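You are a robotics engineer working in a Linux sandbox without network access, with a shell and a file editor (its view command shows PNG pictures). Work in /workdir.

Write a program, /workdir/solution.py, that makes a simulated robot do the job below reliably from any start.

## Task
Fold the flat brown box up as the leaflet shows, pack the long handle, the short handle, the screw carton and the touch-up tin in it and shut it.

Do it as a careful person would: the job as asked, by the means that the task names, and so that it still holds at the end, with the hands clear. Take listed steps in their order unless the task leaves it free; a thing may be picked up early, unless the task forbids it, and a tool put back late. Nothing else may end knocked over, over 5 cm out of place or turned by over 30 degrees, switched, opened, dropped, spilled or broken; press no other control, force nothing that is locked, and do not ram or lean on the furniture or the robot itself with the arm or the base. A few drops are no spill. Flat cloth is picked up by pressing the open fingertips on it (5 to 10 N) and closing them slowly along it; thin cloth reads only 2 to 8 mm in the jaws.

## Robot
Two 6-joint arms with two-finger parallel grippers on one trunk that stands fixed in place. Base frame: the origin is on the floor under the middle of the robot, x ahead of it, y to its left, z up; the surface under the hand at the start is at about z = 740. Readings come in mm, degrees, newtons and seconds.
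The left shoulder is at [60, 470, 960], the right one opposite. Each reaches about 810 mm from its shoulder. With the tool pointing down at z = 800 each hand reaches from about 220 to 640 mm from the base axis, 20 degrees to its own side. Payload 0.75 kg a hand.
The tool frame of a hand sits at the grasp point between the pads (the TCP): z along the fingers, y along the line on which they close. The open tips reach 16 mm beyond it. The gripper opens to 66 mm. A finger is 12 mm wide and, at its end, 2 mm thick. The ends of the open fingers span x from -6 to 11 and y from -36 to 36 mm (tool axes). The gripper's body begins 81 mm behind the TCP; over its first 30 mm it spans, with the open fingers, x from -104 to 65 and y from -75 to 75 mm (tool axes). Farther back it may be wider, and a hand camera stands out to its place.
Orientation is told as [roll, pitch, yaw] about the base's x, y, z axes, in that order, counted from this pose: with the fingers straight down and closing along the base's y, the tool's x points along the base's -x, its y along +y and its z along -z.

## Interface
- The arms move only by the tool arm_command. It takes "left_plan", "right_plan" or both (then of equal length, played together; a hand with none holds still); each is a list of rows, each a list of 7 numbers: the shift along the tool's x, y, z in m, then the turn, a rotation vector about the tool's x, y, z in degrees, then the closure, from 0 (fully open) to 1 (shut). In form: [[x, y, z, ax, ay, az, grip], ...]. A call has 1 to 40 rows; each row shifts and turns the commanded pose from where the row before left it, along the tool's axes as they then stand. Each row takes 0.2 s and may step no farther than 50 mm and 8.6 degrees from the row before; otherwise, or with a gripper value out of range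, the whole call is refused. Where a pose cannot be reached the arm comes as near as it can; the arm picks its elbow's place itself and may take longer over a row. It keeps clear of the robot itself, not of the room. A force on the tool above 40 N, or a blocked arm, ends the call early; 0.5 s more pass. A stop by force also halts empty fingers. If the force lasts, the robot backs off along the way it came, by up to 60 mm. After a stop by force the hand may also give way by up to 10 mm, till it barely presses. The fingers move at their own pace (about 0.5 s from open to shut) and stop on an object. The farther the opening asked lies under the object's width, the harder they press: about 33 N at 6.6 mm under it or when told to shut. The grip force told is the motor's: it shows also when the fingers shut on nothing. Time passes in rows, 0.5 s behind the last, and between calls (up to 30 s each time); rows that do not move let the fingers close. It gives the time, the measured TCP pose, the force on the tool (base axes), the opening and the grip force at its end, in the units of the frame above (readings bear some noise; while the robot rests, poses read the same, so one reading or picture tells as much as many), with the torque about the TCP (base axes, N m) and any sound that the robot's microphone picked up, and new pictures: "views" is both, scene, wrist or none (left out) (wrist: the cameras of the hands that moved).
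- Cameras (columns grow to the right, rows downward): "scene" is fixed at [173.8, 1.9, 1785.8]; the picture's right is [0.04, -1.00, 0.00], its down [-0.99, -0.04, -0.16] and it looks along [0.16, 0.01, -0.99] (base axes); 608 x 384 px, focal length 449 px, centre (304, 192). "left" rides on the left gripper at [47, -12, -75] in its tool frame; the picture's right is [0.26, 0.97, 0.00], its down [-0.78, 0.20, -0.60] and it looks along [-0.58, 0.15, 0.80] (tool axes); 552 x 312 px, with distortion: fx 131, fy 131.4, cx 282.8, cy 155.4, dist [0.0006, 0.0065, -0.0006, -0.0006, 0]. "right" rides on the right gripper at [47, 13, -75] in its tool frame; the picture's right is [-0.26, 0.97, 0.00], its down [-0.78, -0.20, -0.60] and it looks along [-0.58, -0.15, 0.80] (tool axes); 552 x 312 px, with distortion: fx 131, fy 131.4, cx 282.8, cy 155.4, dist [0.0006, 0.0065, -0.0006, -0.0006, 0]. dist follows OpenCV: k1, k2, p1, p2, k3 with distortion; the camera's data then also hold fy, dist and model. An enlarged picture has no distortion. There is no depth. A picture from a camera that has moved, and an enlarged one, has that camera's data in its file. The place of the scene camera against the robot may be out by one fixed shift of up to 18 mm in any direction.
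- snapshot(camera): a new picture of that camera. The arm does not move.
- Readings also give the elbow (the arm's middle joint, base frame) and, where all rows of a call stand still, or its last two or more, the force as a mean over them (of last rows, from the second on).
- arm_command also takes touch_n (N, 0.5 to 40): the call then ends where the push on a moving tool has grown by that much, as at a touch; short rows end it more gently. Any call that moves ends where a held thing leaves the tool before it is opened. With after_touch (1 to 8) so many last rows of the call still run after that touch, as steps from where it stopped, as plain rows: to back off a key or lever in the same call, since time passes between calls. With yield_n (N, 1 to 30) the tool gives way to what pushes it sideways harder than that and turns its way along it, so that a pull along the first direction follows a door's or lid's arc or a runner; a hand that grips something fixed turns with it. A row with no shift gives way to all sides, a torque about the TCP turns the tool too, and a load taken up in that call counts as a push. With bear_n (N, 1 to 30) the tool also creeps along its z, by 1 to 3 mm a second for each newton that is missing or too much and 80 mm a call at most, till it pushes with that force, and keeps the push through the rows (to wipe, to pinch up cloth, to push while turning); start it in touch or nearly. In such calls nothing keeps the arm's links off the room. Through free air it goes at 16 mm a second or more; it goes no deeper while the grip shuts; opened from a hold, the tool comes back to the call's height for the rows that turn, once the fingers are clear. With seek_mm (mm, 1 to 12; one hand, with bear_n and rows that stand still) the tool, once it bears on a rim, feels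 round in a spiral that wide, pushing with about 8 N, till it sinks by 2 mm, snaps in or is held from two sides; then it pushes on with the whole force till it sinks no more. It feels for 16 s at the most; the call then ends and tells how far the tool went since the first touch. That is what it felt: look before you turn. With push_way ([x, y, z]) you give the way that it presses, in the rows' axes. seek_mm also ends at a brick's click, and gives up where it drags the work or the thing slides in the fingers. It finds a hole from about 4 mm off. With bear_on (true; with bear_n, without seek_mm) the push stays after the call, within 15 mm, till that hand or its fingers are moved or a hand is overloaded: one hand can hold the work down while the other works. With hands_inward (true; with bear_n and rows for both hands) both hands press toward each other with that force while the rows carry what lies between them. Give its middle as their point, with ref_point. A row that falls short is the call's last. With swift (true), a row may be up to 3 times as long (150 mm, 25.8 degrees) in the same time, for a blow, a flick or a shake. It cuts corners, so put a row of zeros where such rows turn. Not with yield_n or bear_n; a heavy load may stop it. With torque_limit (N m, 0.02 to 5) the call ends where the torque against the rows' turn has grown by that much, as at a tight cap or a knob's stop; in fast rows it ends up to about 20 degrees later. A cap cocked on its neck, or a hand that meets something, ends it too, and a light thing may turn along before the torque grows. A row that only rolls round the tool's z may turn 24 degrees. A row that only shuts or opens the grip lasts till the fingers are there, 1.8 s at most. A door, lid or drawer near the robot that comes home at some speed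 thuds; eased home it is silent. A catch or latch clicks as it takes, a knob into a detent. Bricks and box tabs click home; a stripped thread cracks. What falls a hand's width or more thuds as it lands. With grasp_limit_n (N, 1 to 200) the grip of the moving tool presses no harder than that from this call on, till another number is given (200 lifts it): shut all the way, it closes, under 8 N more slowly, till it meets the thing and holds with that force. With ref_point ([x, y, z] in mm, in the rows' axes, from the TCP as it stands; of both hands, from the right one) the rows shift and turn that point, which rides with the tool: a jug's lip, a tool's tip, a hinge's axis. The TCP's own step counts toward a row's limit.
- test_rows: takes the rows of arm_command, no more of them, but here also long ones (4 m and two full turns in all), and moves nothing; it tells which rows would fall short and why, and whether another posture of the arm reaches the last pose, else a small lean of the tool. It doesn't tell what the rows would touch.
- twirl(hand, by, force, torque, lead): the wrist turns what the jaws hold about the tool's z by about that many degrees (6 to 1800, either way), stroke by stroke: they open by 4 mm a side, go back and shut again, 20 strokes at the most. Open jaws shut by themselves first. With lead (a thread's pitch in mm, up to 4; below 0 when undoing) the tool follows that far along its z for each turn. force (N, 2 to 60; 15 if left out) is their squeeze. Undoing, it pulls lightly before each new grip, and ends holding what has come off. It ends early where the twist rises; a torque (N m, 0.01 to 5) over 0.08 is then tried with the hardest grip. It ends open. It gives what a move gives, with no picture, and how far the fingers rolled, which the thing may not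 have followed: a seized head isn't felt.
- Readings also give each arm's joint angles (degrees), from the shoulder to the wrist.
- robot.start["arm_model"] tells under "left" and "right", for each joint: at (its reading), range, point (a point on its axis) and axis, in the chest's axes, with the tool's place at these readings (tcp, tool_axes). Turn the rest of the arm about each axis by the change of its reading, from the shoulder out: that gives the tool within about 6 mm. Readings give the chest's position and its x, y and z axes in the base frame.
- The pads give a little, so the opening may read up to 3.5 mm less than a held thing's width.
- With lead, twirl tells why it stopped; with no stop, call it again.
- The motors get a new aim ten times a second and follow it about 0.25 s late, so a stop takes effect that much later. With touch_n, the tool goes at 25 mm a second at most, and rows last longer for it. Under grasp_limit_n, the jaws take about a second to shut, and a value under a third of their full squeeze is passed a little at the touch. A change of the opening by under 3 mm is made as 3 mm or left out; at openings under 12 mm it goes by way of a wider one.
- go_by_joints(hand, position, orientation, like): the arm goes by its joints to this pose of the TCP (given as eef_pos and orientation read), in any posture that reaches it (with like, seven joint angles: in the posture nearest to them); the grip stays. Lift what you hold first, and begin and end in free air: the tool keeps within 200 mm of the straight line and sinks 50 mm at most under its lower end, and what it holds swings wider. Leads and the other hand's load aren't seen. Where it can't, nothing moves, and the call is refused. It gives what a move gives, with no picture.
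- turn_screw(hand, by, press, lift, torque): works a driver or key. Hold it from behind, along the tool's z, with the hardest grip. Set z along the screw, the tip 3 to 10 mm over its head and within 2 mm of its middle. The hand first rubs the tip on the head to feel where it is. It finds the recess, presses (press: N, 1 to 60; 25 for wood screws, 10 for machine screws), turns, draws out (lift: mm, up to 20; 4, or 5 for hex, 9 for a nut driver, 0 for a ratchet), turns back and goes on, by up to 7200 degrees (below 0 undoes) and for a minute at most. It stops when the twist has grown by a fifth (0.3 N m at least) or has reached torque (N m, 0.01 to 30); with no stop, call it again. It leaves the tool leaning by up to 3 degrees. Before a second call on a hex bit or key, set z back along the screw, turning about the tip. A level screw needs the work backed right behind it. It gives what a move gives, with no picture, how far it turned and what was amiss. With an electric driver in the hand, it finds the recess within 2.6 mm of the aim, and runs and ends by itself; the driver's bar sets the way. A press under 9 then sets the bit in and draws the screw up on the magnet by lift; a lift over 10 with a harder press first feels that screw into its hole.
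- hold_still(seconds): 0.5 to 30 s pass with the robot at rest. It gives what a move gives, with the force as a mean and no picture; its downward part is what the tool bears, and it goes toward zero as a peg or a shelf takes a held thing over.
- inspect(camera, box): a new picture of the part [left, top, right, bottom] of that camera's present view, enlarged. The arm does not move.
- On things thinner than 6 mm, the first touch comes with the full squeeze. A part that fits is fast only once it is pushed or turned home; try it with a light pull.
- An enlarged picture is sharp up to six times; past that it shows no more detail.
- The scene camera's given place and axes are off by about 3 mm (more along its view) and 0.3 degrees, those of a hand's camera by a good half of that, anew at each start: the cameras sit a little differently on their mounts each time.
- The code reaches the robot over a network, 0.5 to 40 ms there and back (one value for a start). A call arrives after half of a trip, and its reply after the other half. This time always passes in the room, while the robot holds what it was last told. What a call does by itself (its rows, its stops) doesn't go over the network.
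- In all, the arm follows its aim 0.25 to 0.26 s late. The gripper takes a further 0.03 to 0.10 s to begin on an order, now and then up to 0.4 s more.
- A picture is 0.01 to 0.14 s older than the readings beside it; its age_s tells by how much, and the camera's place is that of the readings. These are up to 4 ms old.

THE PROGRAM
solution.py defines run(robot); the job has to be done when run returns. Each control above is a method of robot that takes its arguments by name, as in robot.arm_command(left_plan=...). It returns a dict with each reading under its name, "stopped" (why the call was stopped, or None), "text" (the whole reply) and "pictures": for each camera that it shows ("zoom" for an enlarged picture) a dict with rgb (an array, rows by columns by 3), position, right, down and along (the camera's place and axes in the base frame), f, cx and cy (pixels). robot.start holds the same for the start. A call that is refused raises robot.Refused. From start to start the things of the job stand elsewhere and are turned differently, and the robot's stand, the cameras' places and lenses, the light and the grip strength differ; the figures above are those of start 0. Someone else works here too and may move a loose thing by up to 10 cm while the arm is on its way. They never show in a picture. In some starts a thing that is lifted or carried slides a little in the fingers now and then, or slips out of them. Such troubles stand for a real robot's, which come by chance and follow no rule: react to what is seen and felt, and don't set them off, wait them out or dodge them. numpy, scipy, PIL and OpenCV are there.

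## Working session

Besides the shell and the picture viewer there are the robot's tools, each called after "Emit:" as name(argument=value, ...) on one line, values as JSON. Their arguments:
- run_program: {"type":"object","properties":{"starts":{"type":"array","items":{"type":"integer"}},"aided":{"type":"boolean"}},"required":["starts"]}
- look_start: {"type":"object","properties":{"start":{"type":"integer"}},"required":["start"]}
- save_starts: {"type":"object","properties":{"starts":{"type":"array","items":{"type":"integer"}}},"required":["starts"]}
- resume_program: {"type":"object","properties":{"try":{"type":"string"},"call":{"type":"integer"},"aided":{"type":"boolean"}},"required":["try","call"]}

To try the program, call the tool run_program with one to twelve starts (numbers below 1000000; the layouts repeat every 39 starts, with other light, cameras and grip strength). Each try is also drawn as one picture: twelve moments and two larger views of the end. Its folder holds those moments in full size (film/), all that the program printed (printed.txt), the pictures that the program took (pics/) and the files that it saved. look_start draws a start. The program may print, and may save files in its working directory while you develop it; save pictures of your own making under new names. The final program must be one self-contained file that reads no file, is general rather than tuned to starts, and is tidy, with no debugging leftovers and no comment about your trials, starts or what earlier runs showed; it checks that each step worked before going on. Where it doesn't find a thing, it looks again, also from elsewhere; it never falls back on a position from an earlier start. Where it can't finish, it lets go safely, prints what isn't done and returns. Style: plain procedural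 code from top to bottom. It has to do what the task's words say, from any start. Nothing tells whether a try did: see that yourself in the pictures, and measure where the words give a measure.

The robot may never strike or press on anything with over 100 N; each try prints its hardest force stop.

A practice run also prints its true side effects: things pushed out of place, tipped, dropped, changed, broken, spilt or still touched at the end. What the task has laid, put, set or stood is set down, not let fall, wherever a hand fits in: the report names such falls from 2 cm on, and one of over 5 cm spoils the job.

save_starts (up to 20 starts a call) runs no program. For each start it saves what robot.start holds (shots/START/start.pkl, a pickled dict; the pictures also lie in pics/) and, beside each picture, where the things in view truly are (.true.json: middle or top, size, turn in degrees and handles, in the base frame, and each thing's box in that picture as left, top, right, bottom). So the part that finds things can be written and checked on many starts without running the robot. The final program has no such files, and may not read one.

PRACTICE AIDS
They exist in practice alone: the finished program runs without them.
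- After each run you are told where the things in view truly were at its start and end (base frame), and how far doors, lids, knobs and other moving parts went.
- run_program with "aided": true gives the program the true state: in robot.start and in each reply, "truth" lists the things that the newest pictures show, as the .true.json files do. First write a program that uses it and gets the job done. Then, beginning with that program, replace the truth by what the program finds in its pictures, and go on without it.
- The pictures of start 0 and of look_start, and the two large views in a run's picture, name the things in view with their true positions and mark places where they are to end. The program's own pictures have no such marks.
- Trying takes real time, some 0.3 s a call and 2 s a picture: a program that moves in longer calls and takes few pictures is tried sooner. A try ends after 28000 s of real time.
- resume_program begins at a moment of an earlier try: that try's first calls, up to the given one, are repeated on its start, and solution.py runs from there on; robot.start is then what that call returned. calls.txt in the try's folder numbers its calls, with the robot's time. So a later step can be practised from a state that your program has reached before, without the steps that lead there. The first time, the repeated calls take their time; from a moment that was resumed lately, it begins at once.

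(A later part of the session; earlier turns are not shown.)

View /tmp/m0.png

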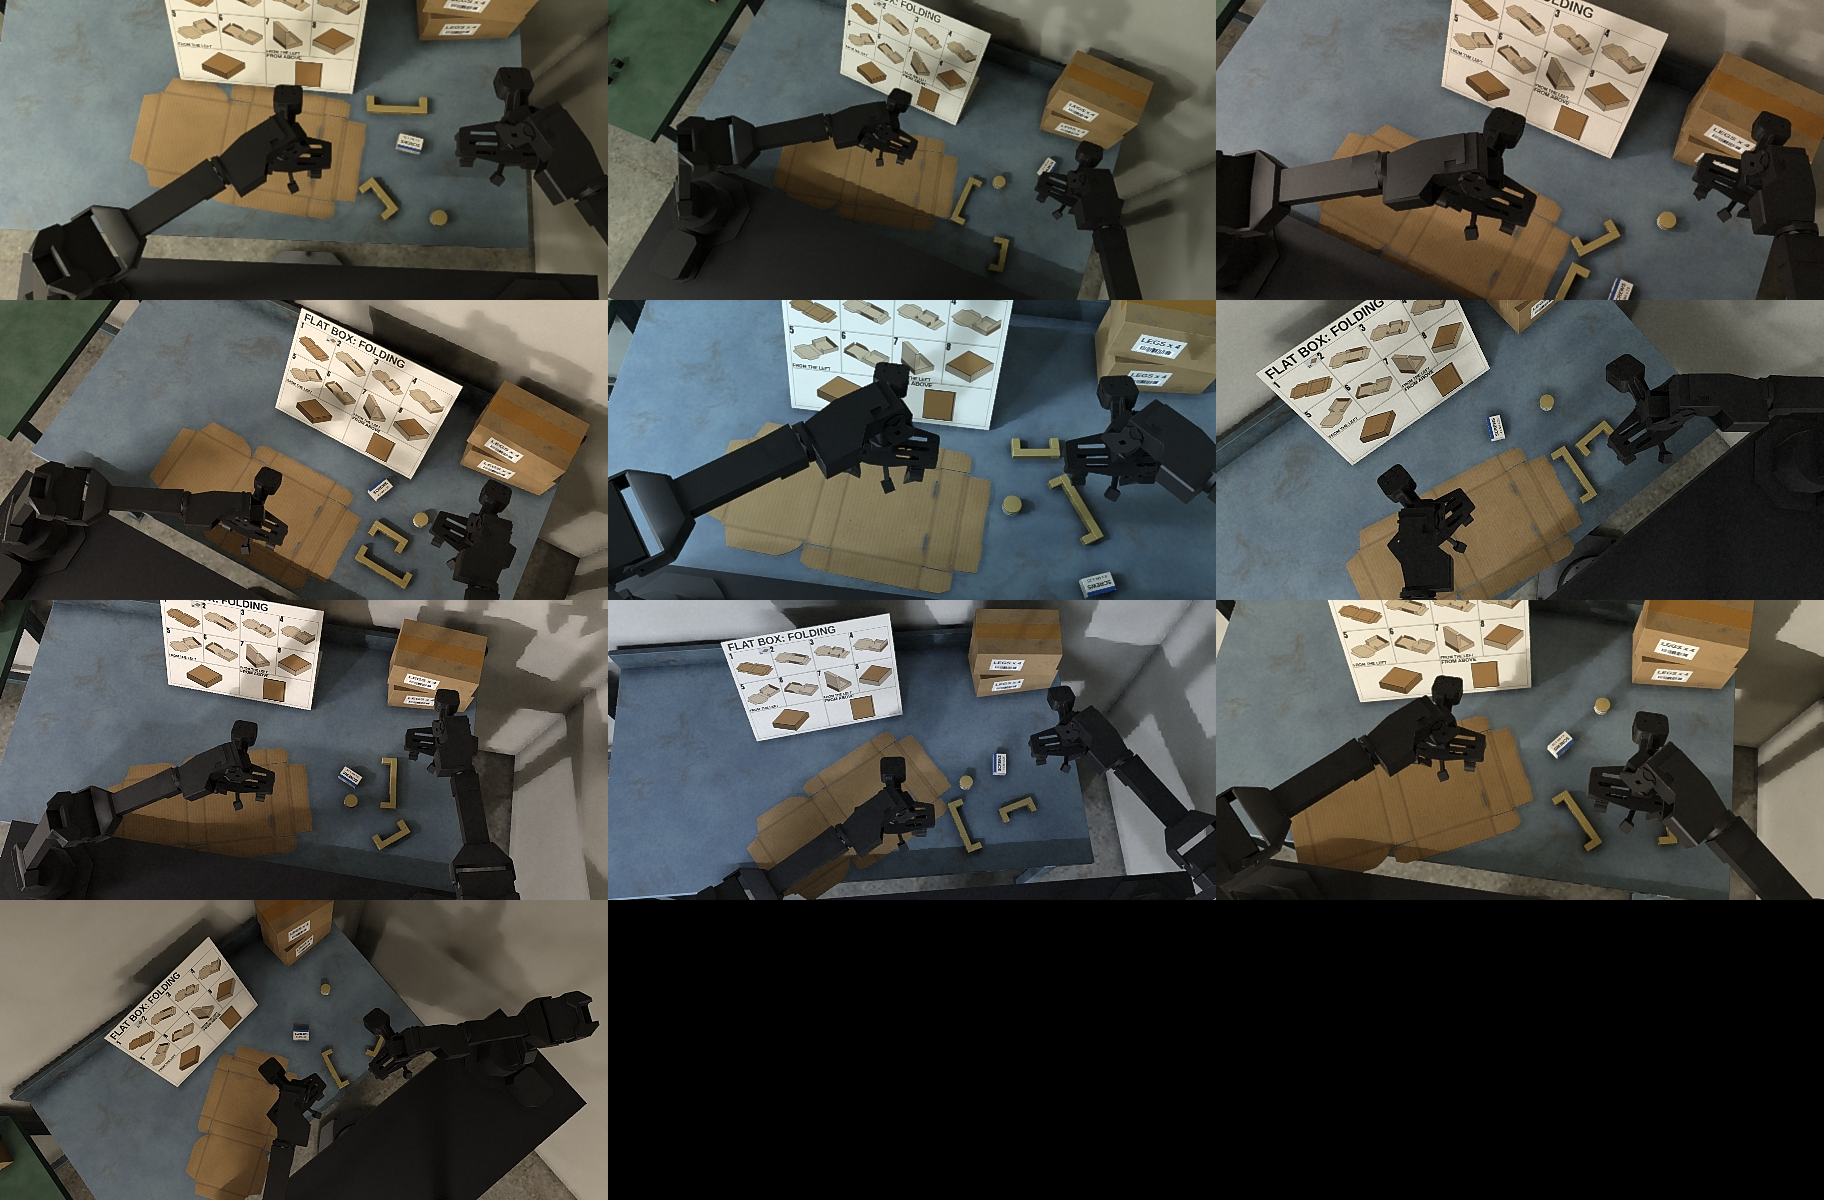

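View /tmp/m1.png

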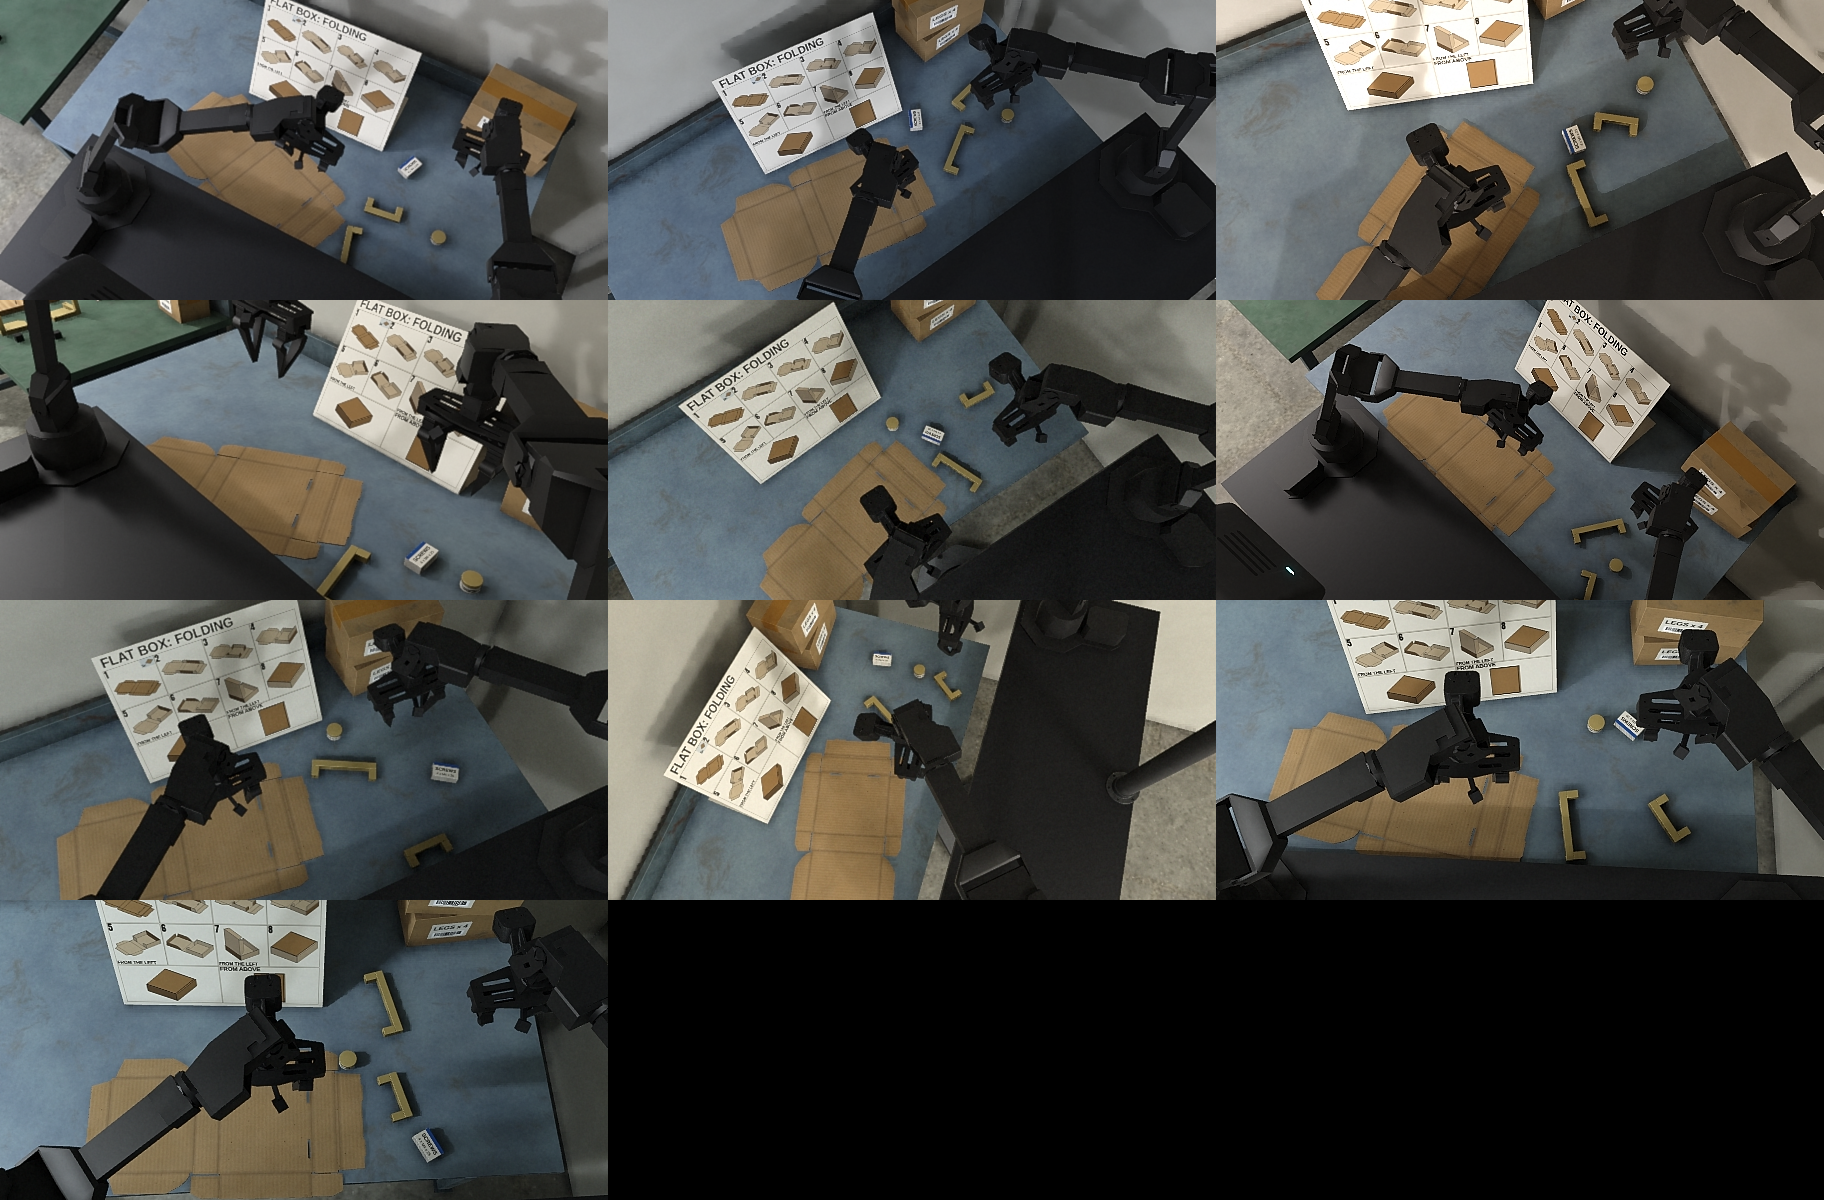

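Emit:
save_starts(starts=[20,21,22,23,24,25,26,27,28,29,30,31,32,33,34,35,36,37,38,39])

```text
shots/20: start.pkl, pics/000_scene.true.json, pics/000_right.true.json, pics/000_left.true.json
shots/21: start.pkl, pics/000_scene.true.json, pics/000_right.true.json, pics/000_left.true.json
shots/22: start.pkl, pics/000_scene.true.json, pics/000_right.true.json, pics/000_left.true.json
shots/23: start.pkl, pics/000_scene.true.json, pics/000_right.true.json, pics/000_left.true.json
shots/24: start.pkl, pics/000_scene.true.json, pics/000_right.true.json, pics/000_left.true.json
shots/25: start.pkl, pics/000_scene.true.json, pics/000_right.true.json, pics/000_left.true.json
shots/26: start.pkl, pics/000_scene.true.json, pics/000_right.true.json, pics/000_left.true.json
shots/27: start.pkl, pics/000_scene.true.json, pics/000_right.true.json, pics/000_left.true.json
shots/28: start.pkl, pics/000_scene.true.json, pics/000_right.true.json, pics/000_left.true.json
shots/29: start.pkl, pics/000_scene.true.json, pics/000_right.true.json, pics/000_left.true.json
shots/30: start.pkl, pics/000_scene.true.json, pics/000_right.true.json, pics/000_left.true.json
shots/31: start.pkl, pics/000_scene.true.json, pics/000_right.true.json, pics/000_left.true.json
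shots/32: start.pkl, pics/000_scene.true.json, pics/000_right.true.json, pics/000_left.true.json
shots/33: start.pkl, pics/000_scene.true.json, pics/000_right.true.json, pics/000_left.true.json
shots/34: start.pkl, pics/000_scene.true.json, pics/000_right.true.json, pics/000_left.true.json
shots/35: start.pkl, pics/000_scene.true.json, pics/000_right.true.json, pics/000_left.true.json
shots/36: start.pkl, pics/000_scene.true.json, pics/000_right.true.json, pics/000_left.true.json
shots/37: start.pkl, pics/000_scene.true.json, pics/000_right.true.json, pics/000_left.true.json
shots/38: start.pkl, pics/000_scene.true.json, pics/000_right.true.json, pics/000_left.true.json
shots/39: start.pkl, pics/000_scene.true.json, pics/000_right.true.json, pics/000_left.true.json
```

```bash
cd /workdir; python3 -c "
import json,pickle
import numpy as np
for i in range(40):
    T=json.load(open(f'shots/{i}/pics/000_scene.true.json'))['things']
    s=pickle.load(open(f'shots/{i}/start.pkl','rb'))
    p=s['pictures']['scene']
    print(i,T[0]['centre'],T[0]['size'],T[0]['yaw'],'| cam',p['position'],p['f'],p['rgb'].shape,'| L',s['left_eef_pos'],'R',s['right_eef_pos'], s['chest position'])
names=set()
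for i in range(40):
  for c in ['scene','left','right']:
    for t in json.load(open(f'shots/{i}/pics/000_{c}.true.json'))['things']: names.add(t['name'])
print(names)
"
cat > solution.py <<'E'
import numpy as np
def run(robot):
    print(robot.start.get('truth'))
    r=robot.arm_command(left_plan=[[0.0,0.04,-0.015,0,0,0,0]]*10, views='both')
    print(r['text'])
    robot.inspect(camera='scene',box=[290,0,470,114])
    robot.inspect(camera='scene',box=[380,50,500,190])
    robot.inspect(camera='scene',box=[300,0,400,64])
    robot.inspect(camera='scene',box=[340,30,440,94])
    robot.inspect(camera='scene',box=[380,50,480,114])
    robot.inspect(camera='scene',box=[280,50,380,114])
    robot.inspect(camera='scene',box=[130,110,380,300])
E
```

```text
0 [444.0, 77.0, 741.0] [203.0, 183.0, 3.0] -7.0 | cam [ 173.8    1.9 1785.8] 448.6 (384, 608, 3) | L [350.9, 44.9, 970.7] R [365.8, -292.6, 1034.1] [0.0, 0.1, 960.0]
1 [360.0, 67.0, 741.0] [203.0, 183.0, 3.0] 13.0 | cam [  61.8 -116.2 1825.1] 368.7 (384, 608, 3) | L [348.3, 62.5, 974.0] R [386.3, -362.3, 975.4] [0.2, 0.0, 960.0]
2 [300.0, 78.0, 741.0] [203.0, 183.0, 3.0] -3.0 | cam [ 131.2 -110.5 1758.1] 491.8 (384, 608, 3) | L [289.8, 17.3, 1046.9] R [487.9, -324.9, 969.4] [-0.0, 0.2, 959.9]
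3 [390.0, 8.0, 741.0] [203.0, 183.0, 3.0] -2.0 | cam [  85.9 -221.4 2065.5] 527.5 (384, 608, 3) | L [289.3, 2.5, 945.7] R [422.1, -394.1, 1043.2] [-0.2, 0.1, 960.1]
4 [359.0, 158.0, 741.0] [203.0, 183.0, 3.0] -4.0 | cam [  43.5   73.3 1737.6] 527.5 (384, 608, 3) | L [322.5, 145.9, 1004.1] R [373.4, -186.6, 969.4] [0.1, -0.1, 959.9]
5 [387.0, 150.0, 741.0] [203.0, 183.0, 3.0] -11.0 | cam [ 284.6  161.3 1760.6] 426.8 (384, 608, 3) | L [411.9, 232.7, 981.5] R [322.7, -146.3, 1035.6] [0.0, 0.3, 959.9]
6 [332.0, 63.0, 741.0] [203.0, 183.0, 3.0] 15.0 | cam [  25.1 -161.4 2139. ] 527.5 (384, 608, 3) | L [289.8, 11.1, 1043.4] R [448.9, -393.8, 1008.4] [0.1, -0.0, 959.9]
7 [451.0, 159.0, 741.0] [203.0, 183.0, 3.0] 31.0 | cam [-2.0000e+00  8.3200e+01  2.1092e+03] 527.5 (384, 608, 3) | L [270.9, 104.7, 1069.9] R [421.8, -265.0, 1031.3] [0.0, 0.1, 959.9]
8 [405.0, 210.0, 741.0] [203.0, 183.0, 3.0] 26.0 | cam [ 107.   -11.9 1849.9] 499.2 (384, 608, 3) | L [386.3, 160.8, 980.6] R [317.7, -156.7, 1075.5] [-0.1, 0.2, 960.1]
9 [471.0, 275.0, 741.0] [203.0, 183.0, 3.0] 35.0 | cam [ 248.   186.8 1875.3] 319.3 (384, 608, 3) | L [322.7, 146.2, 1054.4] R [270.3, -105.0, 1064.5] [-0.0, 0.1, 960.0]
10 [279.0, 131.0, 741.0] [203.0, 183.0, 3.0] -20.0 | cam [-128.8 -209.6 2063.8] 527.5 (384, 608, 3) | L [288.2, 28.0, 1054.7] R [464.3, -317.0, 999.8] [0.1, -0.0, 960.2]
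11 [447.0, 151.0, 741.0] [203.0, 183.0, 3.0] -12.0 | cam [   8.8  289.5 2089.7] 527.5 (384, 608, 3) | L [339.7, 99.4, 978.6] R [360.4, -212.0, 1055.5] [-0.1, -0.1, 960.0]
12 [357.0, 78.0, 741.0] [203.0, 183.0, 3.0] 32.0 | cam [ 132.6   -5.  1867.3] 523.4 (384, 608, 3) | L [288.0, 33.3, 1055.1] R [450.8, -382.8, 976.4] [-0.1, 0.0, 960.0]
13 [319.0, 203.0, 741.0] [203.0, 183.0, 3.0] 32.0 | cam [-166.6 -449.2 1455.6] 519.9 (384, 608, 3) | L [317.8, 156.2, 1062.4] R [380.9, -172.3, 989.4] [0.0, 0.1, 960.0]
14 [427.0, 132.0, 741.0] [203.0, 183.0, 3.0] 13.0 | cam [ 247.1  121.2 1819.6] 393.5 (384, 608, 3) | L [266.2, 115.9, 1074.7] R [360.9, -211.9, 1043.2] [0.1, -0.1, 960.0]
15 [307.0, 169.0, 741.0] [203.0, 183.0, 3.0] 1.0 | cam [ -34.  -300.8 2125. ] 518.9 (384, 608, 3) | L [344.5, 82.3, 995.6] R [427.9, -287.4, 979.2] [0.1, 0.1, 959.9]
16 [434.0, 152.0, 741.0] [203.0, 183.0, 3.0] -10.0 | cam [   9.7  159.6 1806.7] 527.5 (384, 608, 3) | L [395.5, 136.0, 972.6] R [430.9, -237.8, 967.2] [-0.0, -0.2, 960.0]
17 [486.0, 228.0, 741.0] [203.0, 183.0, 3.0] 14.0 | cam [ 248.6  454.7 1791.6] 377.8 (384, 608, 3) | L [319.9, 151.2, 1039.3] R [318.8, -153.4, 1045.0] [-0.1, 0.0, 959.9]
18 [304.0, 153.0, 741.0] [203.0, 183.0, 3.0] -11.0 | cam [  67.   -22.  1828.9] 527.5 (384, 608, 3) | L [284.3, 60.1, 1053.2] R [361.7, -256.9, 1051.4] [0.0, -0.0, 960.3]
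19 [360.0, 66.0, 741.0] [203.0, 183.0, 3.0] -2.0 | cam [ 115.8    7.4 1733.5] 512.9 (384, 608, 3) | L [351.6, 42.8, 1020.9] R [456.4, -334.1, 988.5] [-0.0, -0.0, 960.0]
20 [440.0, 95.0, 741.0] [203.0, 183.0, 3.0] 10.0 | cam [ 127.6   70.9 1774.2] 527.5 (384, 608, 3) | L [352.8, 26.1, 989.4] R [392.5, -289.4, 1015.8] [0.1, 0.1, 960.1]
21 [433.0, 96.0, 741.0] [203.0, 183.0, 3.0] -2.0 | cam [ -24.8   99.4 2039. ] 527.5 (384, 608, 3) | L [336.5, 111.7, 1048.7] R [368.7, -196.6, 1039.7] [-0.1, -0.0, 959.8]
22 [398.0, 112.0, 741.0] [203.0, 183.0, 3.0] -11.0 | cam [-129.7  515.9 1542.6] 427.9 (384, 608, 3) | L [288.4, 31.3, 1057.0] R [364.4, -205.5, 1046.4] [-0.0, 0.0, 960.0]
23 [442.0, 151.0, 741.0] [203.0, 183.0, 3.0] -22.0 | cam [ 296.2  414.3 1735.1] 345.8 (384, 608, 3) | L [347.4, 69.1, 1023.1] R [344.1, -238.0, 1050.2] [0.0, -0.0, 960.1]
24 [407.0, 173.0, 741.0] [203.0, 183.0, 3.0] 22.0 | cam [  70.3    3.1 1778.2] 461.9 (384, 608, 3) | L [328.5, 133.2, 1044.0] R [376.2, -182.0, 999.8] [0.1, 0.0, 960.1]
25 [417.0, 227.0, 741.0] [203.0, 183.0, 3.0] -16.0 | cam [ 163.3  329.6 1815.5] 413.6 (384, 608, 3) | L [385.6, 161.4, 982.8] R [384.6, -164.0, 966.8] [-0.1, 0.1, 960.2]
26 [256.0, 125.0, 741.0] [203.0, 183.0, 3.0] -2.0 | cam [-139.    -4.3 1467.6] 270.9 (384, 608, 3) | L [290.6, 4.1, 1062.6] R [350.2, -325.8, 1032.2] [0.1, 0.0, 960.0]
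27 [371.0, 148.0, 741.0] [203.0, 183.0, 3.0] 7.0 | cam [ 128.5   63.6 1751.8] 462.6 (384, 608, 3) | L [388.1, 156.7, 973.5] R [312.3, -167.3, 1047.8] [0.1, -0.1, 959.9]
28 [407.0, 261.0, 741.0] [203.0, 183.0, 3.0] 27.0 | cam [ -10.   274.  2159.2] 527.5 (384, 608, 3) | L [419.0, 220.2, 977.8] R [347.7, -65.7, 1012.3] [-0.1, 0.2, 960.0]
29 [333.0, 310.0, 741.0] [203.0, 183.0, 3.0] -17.0 | cam [ 158.8  978.3 1406.7] 385.5 (384, 608, 3) | L [439.2, 382.3, 1044.7] R [352.2, -33.9, 990.1] [0.0, 0.0, 960.0]
30 [293.0, 48.0, 741.0] [203.0, 183.0, 3.0] 15.0 | cam [ 232.4  752.2 1426.3] 399.2 (384, 608, 3) | L [286.3, -42.2, 943.3] R [337.5, -373.4, 1056.7] [0.0, 0.0, 960.1]
31 [311.0, 235.0, 741.0] [203.0, 183.0, 3.0] 0.0 | cam [  13.9  798.1 1571.4] 363.0 (384, 608, 3) | L [336.4, 111.9, 1036.9] R [330.4, -126.8, 1010.4] [0.1, -0.0, 959.9]
32 [392.0, 114.0, 741.0] [203.0, 183.0, 3.0] 11.0 | cam [ 161.9  122.1 1777.1] 497.9 (384, 608, 3) | L [342.3, 89.8, 1018.5] R [371.4, -191.9, 1023.5] [0.0, 0.0, 960.1]
33 [372.0, 190.0, 741.0] [203.0, 183.0, 3.0] -1.0 | cam [-365.1 -635.5 1647.1] 527.5 (384, 608, 3) | L [377.1, 181.5, 975.5] R [316.9, -158.9, 1029.6] [0.3, 0.1, 960.0]
34 [430.0, 191.0, 741.0] [203.0, 183.0, 3.0] 3.0 | cam [  44.5  185.4 1794.9] 523.4 (384, 608, 3) | L [370.4, 193.7, 1009.7] R [315.1, -162.7, 1070.1] [-0.1, 0.1, 960.0]
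35 [387.0, 274.0, 741.0] [203.0, 183.0, 3.0] 16.0 | cam [  90.4  129.  1870.7] 522.1 (384, 608, 3) | L [362.1, 209.8, 1019.9] R [346.2, -73.8, 980.4] [0.1, -0.1, 959.9]
36 [401.0, 183.0, 741.0] [203.0, 183.0, 3.0] 26.0 | cam [ 212.1  -85.  1800.3] 367.7 (384, 608, 3) | L [270.2, 106.7, 1070.5] R [331.0, -125.4, 1000.0] [0.0, -0.2, 960.0]
37 [263.0, 191.0, 741.0] [203.0, 183.0, 3.0] -2.0 | cam [-138.4   -7.5 1468.3] 294.8 (384, 608, 3) | L [379.6, 174.8, 975.1] R [329.1, -129.3, 1002.9] [0.1, -0.0, 960.0]
38 [378.0, 200.0, 741.0] [203.0, 183.0, 3.0] 14.0 | cam [  20.   258.6 1753. ] 527.5 (384, 608, 3) | L [321.8, 148.3, 1023.6] R [309.3, -172.3, 1075.9] [0.1, -0.1, 960.1]
39 [444.0, 77.0, 741.0] [203.0, 183.0, 3.0] -7.0 | cam [-174.4  112.  2044.2] 527.5 (384, 608, 3) | L [346.3, 72.3, 980.3] R [349.5, -230.0, 1067.0] [0.1, -0.0, 960.1]
{'short handle', 'screw carton', 'flat brown box inner wall', 'flat brown box left back ear', 'touch-up tin', 'leaflet', 'flat brown box lid', 'flat brown box back wall', 'flat brown box right back ear', 'flat brown box inside', 'flat brown box right front ear', 'flat brown box wall top', 'long handle', 'packed carton', 'flat brown box', 'flat brown box left lid wing', 'flat brown box front wall', 'flat brown box left front ear', 'flat brown box left side', 'flat brown box right lid wing', 'flat brown box right side'}
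```

Emit:
run_program(starts=[3], aided=true)

```text
start 3: the program ran to its end; ended at 3 s after 8 calls; force stops 0; side effects: none; picture: runs/003_start3/film.png
truly, at the start (base frame, mm): flat brown box middle [390.0, 8.0, 741.0], turned -2.0 degrees; long handle middle [390.0, -291.0, 748.0], turned 86.0 degrees; flat brown box inside top [390.0, 10.0, 743.0], turned -2.0 degrees; short handle middle [464.0, -269.0, 748.0], turned -97.0 degrees; screw carton middle [571.0, -197.0, 750.0], turned -23.0 degrees; touch-up tin middle [543.0, -325.0, 751.0], turned 74.0 degrees; flat brown box left side middle [264.0, 12.0, 741.0], turned to 0.0 degrees (shut 90.0, open 0.0); flat brown box left front ear middle [260.0, -105.0, 741.0], turned to -0.0 degrees (shut 90.0, open 0.0); flat brown box left back ear middle [268.0, 127.0, 741.0], turned to 0.0 degrees (shut 90.0, open 0.0); flat brown box front wall middle [386.0, -108.0, 741.0], turned to -0.0 degrees (shut 90.0, open 0.0); flat brown box wall top middle [385.0, -135.0, 741.0], turned to -0.0 degrees (shut 90.0, open 0.0); flat brown box back wall middle [393.0, 124.0, 741.0], turned to -0.0 degrees (shut 90.0, open 0.0); flat brown box inner wall middle [384.0, -162.0, 741.0], turned to 0.0 degrees (shut 90.0, open 0.0); flat brown box right side middle [515.0, 4.0, 741.0], turned to 0.0 degrees (shut 90.0, open 0.0); flat brown box left lid wing middle [281.0, 241.0, 741.0], turned to 0.0 degrees (shut 90.0, open 0.0); flat brown box right front ear middle [511.0, -113.0, 741.0], turned to -0.0 degrees (shut 90.0, open 0.0)
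truly, at the end (base frame, mm): flat brown box middle [390.0, 8.0, 741.0], turned -2.0 degrees; long handle middle [390.0, -291.0, 748.0], turned 86.0 degrees; flat brown box inside top [390.0, 10.0, 743.0], turned -2.0 degrees; short handle middle [464.0, -269.0, 748.0], turned -97.0 degrees; screw carton middle [571.0, -197.0, 750.0], turned -23.0 degrees; touch-up tin middle [543.0, -325.0, 751.0], turned 74.0 degrees; flat brown box lid flap middle [400.0, 340.0, 741.0], turned to 0.0 degrees (shut 90.0, open 0.0); flat brown box inner wall middle [384.0, -162.0, 741.0], turned to 0.0 degrees (shut 90.0, open 0.0); flat brown box left lid wing middle [281.0, 241.0, 741.0], turned to 0.0 degrees (shut 90.0, open 0.0); flat brown box wall top middle [385.0, -135.0, 741.0], turned to -0.0 degrees (shut 90.0, open 0.0); flat brown box lid middle [397.0, 234.0, 741.0], turned to 0.0 degrees (shut 90.0, open 0.0); flat brown box front wall middle [386.0, -108.0, 741.0], turned to -0.0 degrees (shut 90.0, open 0.0); flat brown box right front ear middle [511.0, -113.0, 741.0], turned to -0.0 degrees (shut 90.0, open 0.0); packed carton middle [815.0, -452.0, 890.0], turned -95.0 degrees; flat brown box left back ear middle [268.0, 127.0, 741.0], turned to 0.0 degrees (shut 90.0, open 0.0); flat brown box left front ear middle [260.0, -105.0, 741.0], turned to -0.0 degrees (shut 90.0, open 0.0)
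truly, parts that move: flat brown box left side turns from 90 (shut) to 0 (open) degrees: 0 at the start, 0 to 0 on the way, 0 at the end; flat brown box left front ear turns from 90 (shut) to 0 (open) degrees: -0 at the start, -0 to -0 on the way, -0 at the end; flat brown box left back ear turns from 90 (shut) to 0 (open) degrees: 0 at the start, 0 to 0 on the way, 0 at the end; flat brown box front wall turns from 90 (shut) to 0 (open) degrees: -0 at the start, -0 to -0 on the way, -0 at the end; flat brown box wall top turns from 90 (shut) to 0 (open) degrees: -0 at the start, -0 to -0 on the way, -0 at the end; flat brown box back wall turns from 90 (shut) to 0 (open) degrees: -0 at the start, -0 to -0 on the way, -0 at the end; flat brown box inner wall turns from 90 (shut) to 0 (open) degrees: 0 at the start, 0 to 0 on the way, 0 at the end; flat brown box right side turns from 90 (shut) to 0 (open) degrees: 0 at the start, 0 to 0 on the way, 0 at the end
turns', 'axis': [-1.0, 0.03, 0.0], 'pivot': [261.0, -76.0, 741.0], 'now': -0.0, 'shut_open': [90.0, 0.0]}, {'name': 'flat brown box left back ear', 'centre': [268.0, 127.0, 741.0], 'handles': [[278.0, 147.0, 741.0]], 'moves': 'turns', 'axis': [1.0, -0.03, 0.0], 'pivot': [266.0, 100.0, 741.0], 'now': 0.0, 'shut_open': [90.0, 0.0]}, {'name': 'flat brown box front wall', 'centre': [386.0, -108.0, 741.0], 'moves': 'turns', 'axis': [-1.0, 0.03, 0.0], 'pivot': [387.0, -84.0, 741.0], 'now': -0.0, 'shut_open': [90.0, 0.0]}, {'name': 'flat brown box wall top', 'centre': [385.0, -135.0, 741.0], 'moves': 'turns', 'axis': [-1.0, 0.03, 0.0], 'pivot': [385.0, -132.0, 741.0], 'now': -0.0, 'shut_open': [90.0, 0.0]}, {'name': 'flat brown box back wall', 'centre': [393.0, 124.0, 741.0], 'moves': 'turns', 'axis': [1.0, -0.03, 0.0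], 'pivot': [393.0, 99.0, 741.0], 'now': -0.0, 'shut_open': [90.0, 0.0]}, {'name': 'flat brown box inner wall', 'centre': [384.0, -162.0, 741.0], 'handles': [[384.0, -178.0, 741.0]], 'moves': 'turns', 'axis': [-1.0, 0.03, 0.0], 'pivot': [385.0, -138.0, 741.0], 'now': 0.0, 'shut_open': [90.0, 0.0]}, {'name': 'flat brown box right side', 'centre': [515.0, 4.0, 741.0], 'moves': 'turns', 'axis': [-0.03, -1.0, 0.0], 'pivot': [491.0, 5.0, 741.0], 'now': 0.0, 'shut_open': [90.0, 0.0]}, {'name': 'flat brown box left lid wing', 'centre': [281.0, 241.0, 741.0], 'handles': [[268.0, 252.0, 741.0]], 'moves': 'turns', 'axis': [0.03, 1.0, 0.0], 'pivot': [300.0, 237.0, 741.0], 'now': 0.0, 'shut_open': [90.0, 0.0]}, {'name': 'flat brown box right front ear', 'centre': [511.0, -113.0, 741.0], 'handles': [[506.0, -136.0, 741.0]], 'moves': 'turns', 'axis': [-1.0, 0.03, 0.0], 'pivot': [513.0, -84.0, 741.0], 'now': -0.0, 'shut_open': [90.0, 0.0]}]
clock: 2.5
left_eef_pos: [291.7, 400.7, 1093.5]
left_orientation: [0.0, 1.3, -0.3]
left_ft_force: [1.7, -0.2, -4.0]
left_torque: [-0.02, -0.16, 0.01]
left_finger_gap: 66.0
left_grasp_force: 0.0
left_joint angles: [16.4, -21.0, 0.0, 104.8, 0.4, 97.4, 16.1]
left_elbow: [10.1, 484.9, 1261.1]
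right_eef_pos: [422.1, -394.3, 1042.9]
right_orientation: [-0.3, 0.6, 0.0]
right_ft_force: [2.1, -0.9, 2.1]
right_torque: [-0.02, 0.11, 0.0]
right_finger_gap: 66.0
right_grasp_force: 0.2
right_joint angles: [11.9, 2.5, 0.0, 90.3, -0.2, 87.9, 11.9]
right_elbow: [131.1, -455.1, 1257.2]
left joints allow a turn about the tool's z of: [190.0, -160.0]
chest position: [-0.2, 0.1, 960.1]
chest axes: [[1.0, 0.0, 0.0], [0.0, 1.0, 0.0], [0.0, 0.0, 1.0]]
```

```bash
cd /workdir; ls -R runs/003_start3; cat runs/003_start3/calls.txt; cat runs/003_start3/pics/*zoom*.json | head -5
```

```text
runs/003_start3:
calls.txt
film
film.png
pics
printed.txt
solution.py

runs/003_start3/film:
00_0s.png
01_0s.png
02_0s.png
03_3s.png
04_3s.png
05_3s.png
06_3s.png
07_3s.png
08_3s.png
09_3s.png
10_3s.png
11_3s.png

runs/003_start3/pics:
000_left.json
000_left.png
000_right.json
000_right.png
000_scene.json
000_scene.png
001_left.json
001_left.png
001_scene.json
001_scene.png
002_zoom.json
002_zoom.png
003_zoom.json
003_zoom.png
004_zoom.json
004_zoom.png
005_zoom.json
005_zoom.png
006_zoom.json
006_zoom.png
007_zoom.json
007_zoom.png
008_zoom.json
008_zoom.png
1 2.5 s arm_command
2 2.6 s inspect
3 2.6 s inspect
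4 2.6 s inspect
5 2.6 s inspect
6 2.7 s inspect
7 2.7 s inspect
8 2.7 s inspect
{"position": [85.9, -221.4, 2065.5], "right": [0.4667, -0.8844, 0.0], "down": [-0.8415, -0.444, -0.3077], "along": [0.2721, 0.1436, -0.9515], "f": 1776.9, "cx": 48.0, "cy": 646.7, "age_s": 0.116}{"position": [85.9, -221.4, 2065.5], "right": [0.4667, -0.8844, 0.0], "down": [-0.8415, -0.444, -0.3077], "along": [0.2721, 0.1436, -0.9515], "f": 1446.9, "cx": -69.0, "cy": 389.5, "age_s": 0.069}{"position": [85.9, -221.4, 2065.5], "right": [0.4667, -0.8844, 0.0], "down": [-0.8415, -0.444, -0.3077], "along": [0.2721, 0.1436, -0.9515], "f": 3165.1, "cx": 28.0, "cy": 1152.0, "age_s": 0.089}{"position": [85.9, -221.4, 2065.5], "right": [0.4667, -0.8844, 0.0], "down": [-0.8415, -0.444, -0.3077], "along": [0.2721, 0.1436, -0.9515], "f": 3165.1, "cx": -212.0, "cy": 972.0, "age_s": 0.109}{"position": [85.9, -221.4, 2065.5], "right": [0.4667, -0.8844, 0.0], "down": [-0.8415, -0.444, -0.3077], "along": [0.2721, 0.1436, -0.9515], "f": 3165.1, "cx": -452.0, "cy": 852.0, "age_s": 0.063}{"position": [85.9, -221.4, 2065.5], "right": [0.4667, -0.8844, 0.0], "down": [-0.8415, -0.444, -0.3077], "along": [0.2721, 0.1436, -0.9515], "f": 3165.1, "cx": 148.0, "cy": 852.0, "age_s": 0.083}{"position": [85.9, -221.4, 2065.5], "right": [0.4667, -0.8844, 0.0], "down": [-0.8415, -0.444, -0.3077], "along": [0.2721, 0.1436, -0.9515], "f": 1066.1, "cx": 403.0, "cy": 165.7, "age_s": 0.093}
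```

View /workdir/runs/003_start3/film.png

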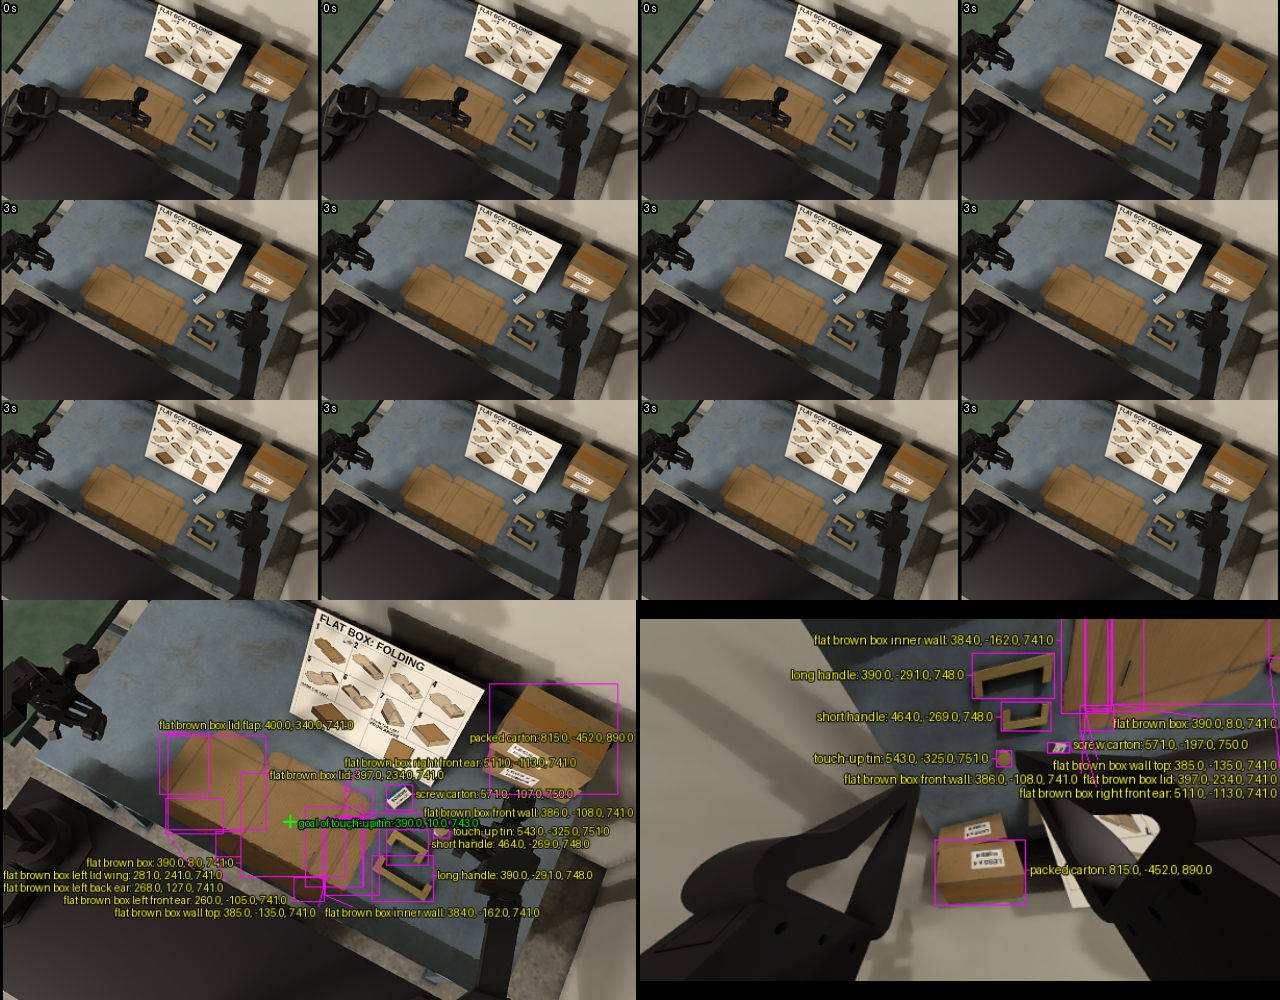

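```bash
cd /workdir; python3 -c "
from PIL import Image
M=Image.new('RGB',(1216,768))
for i,k in enumerate([4,5,7,6]):
    im=Image.open(f'runs/003_start3/pics/00{k}_zoom.png'); print(im.size)
    M.paste(im,(608*(i%2),384*(i//2)))
M.resize((1824,1152),Image.LANCZOS).save('/tmp/a.png')
im=Image.open('runs/003_start3/pics/008_zoom.png'); im.resize((im.width*2,im.height*2),Image.LANCZOS).save('/tmp/b.png')
"
```

```text
(608, 384)
(608, 384)
(608, 384)
(608, 384)
```

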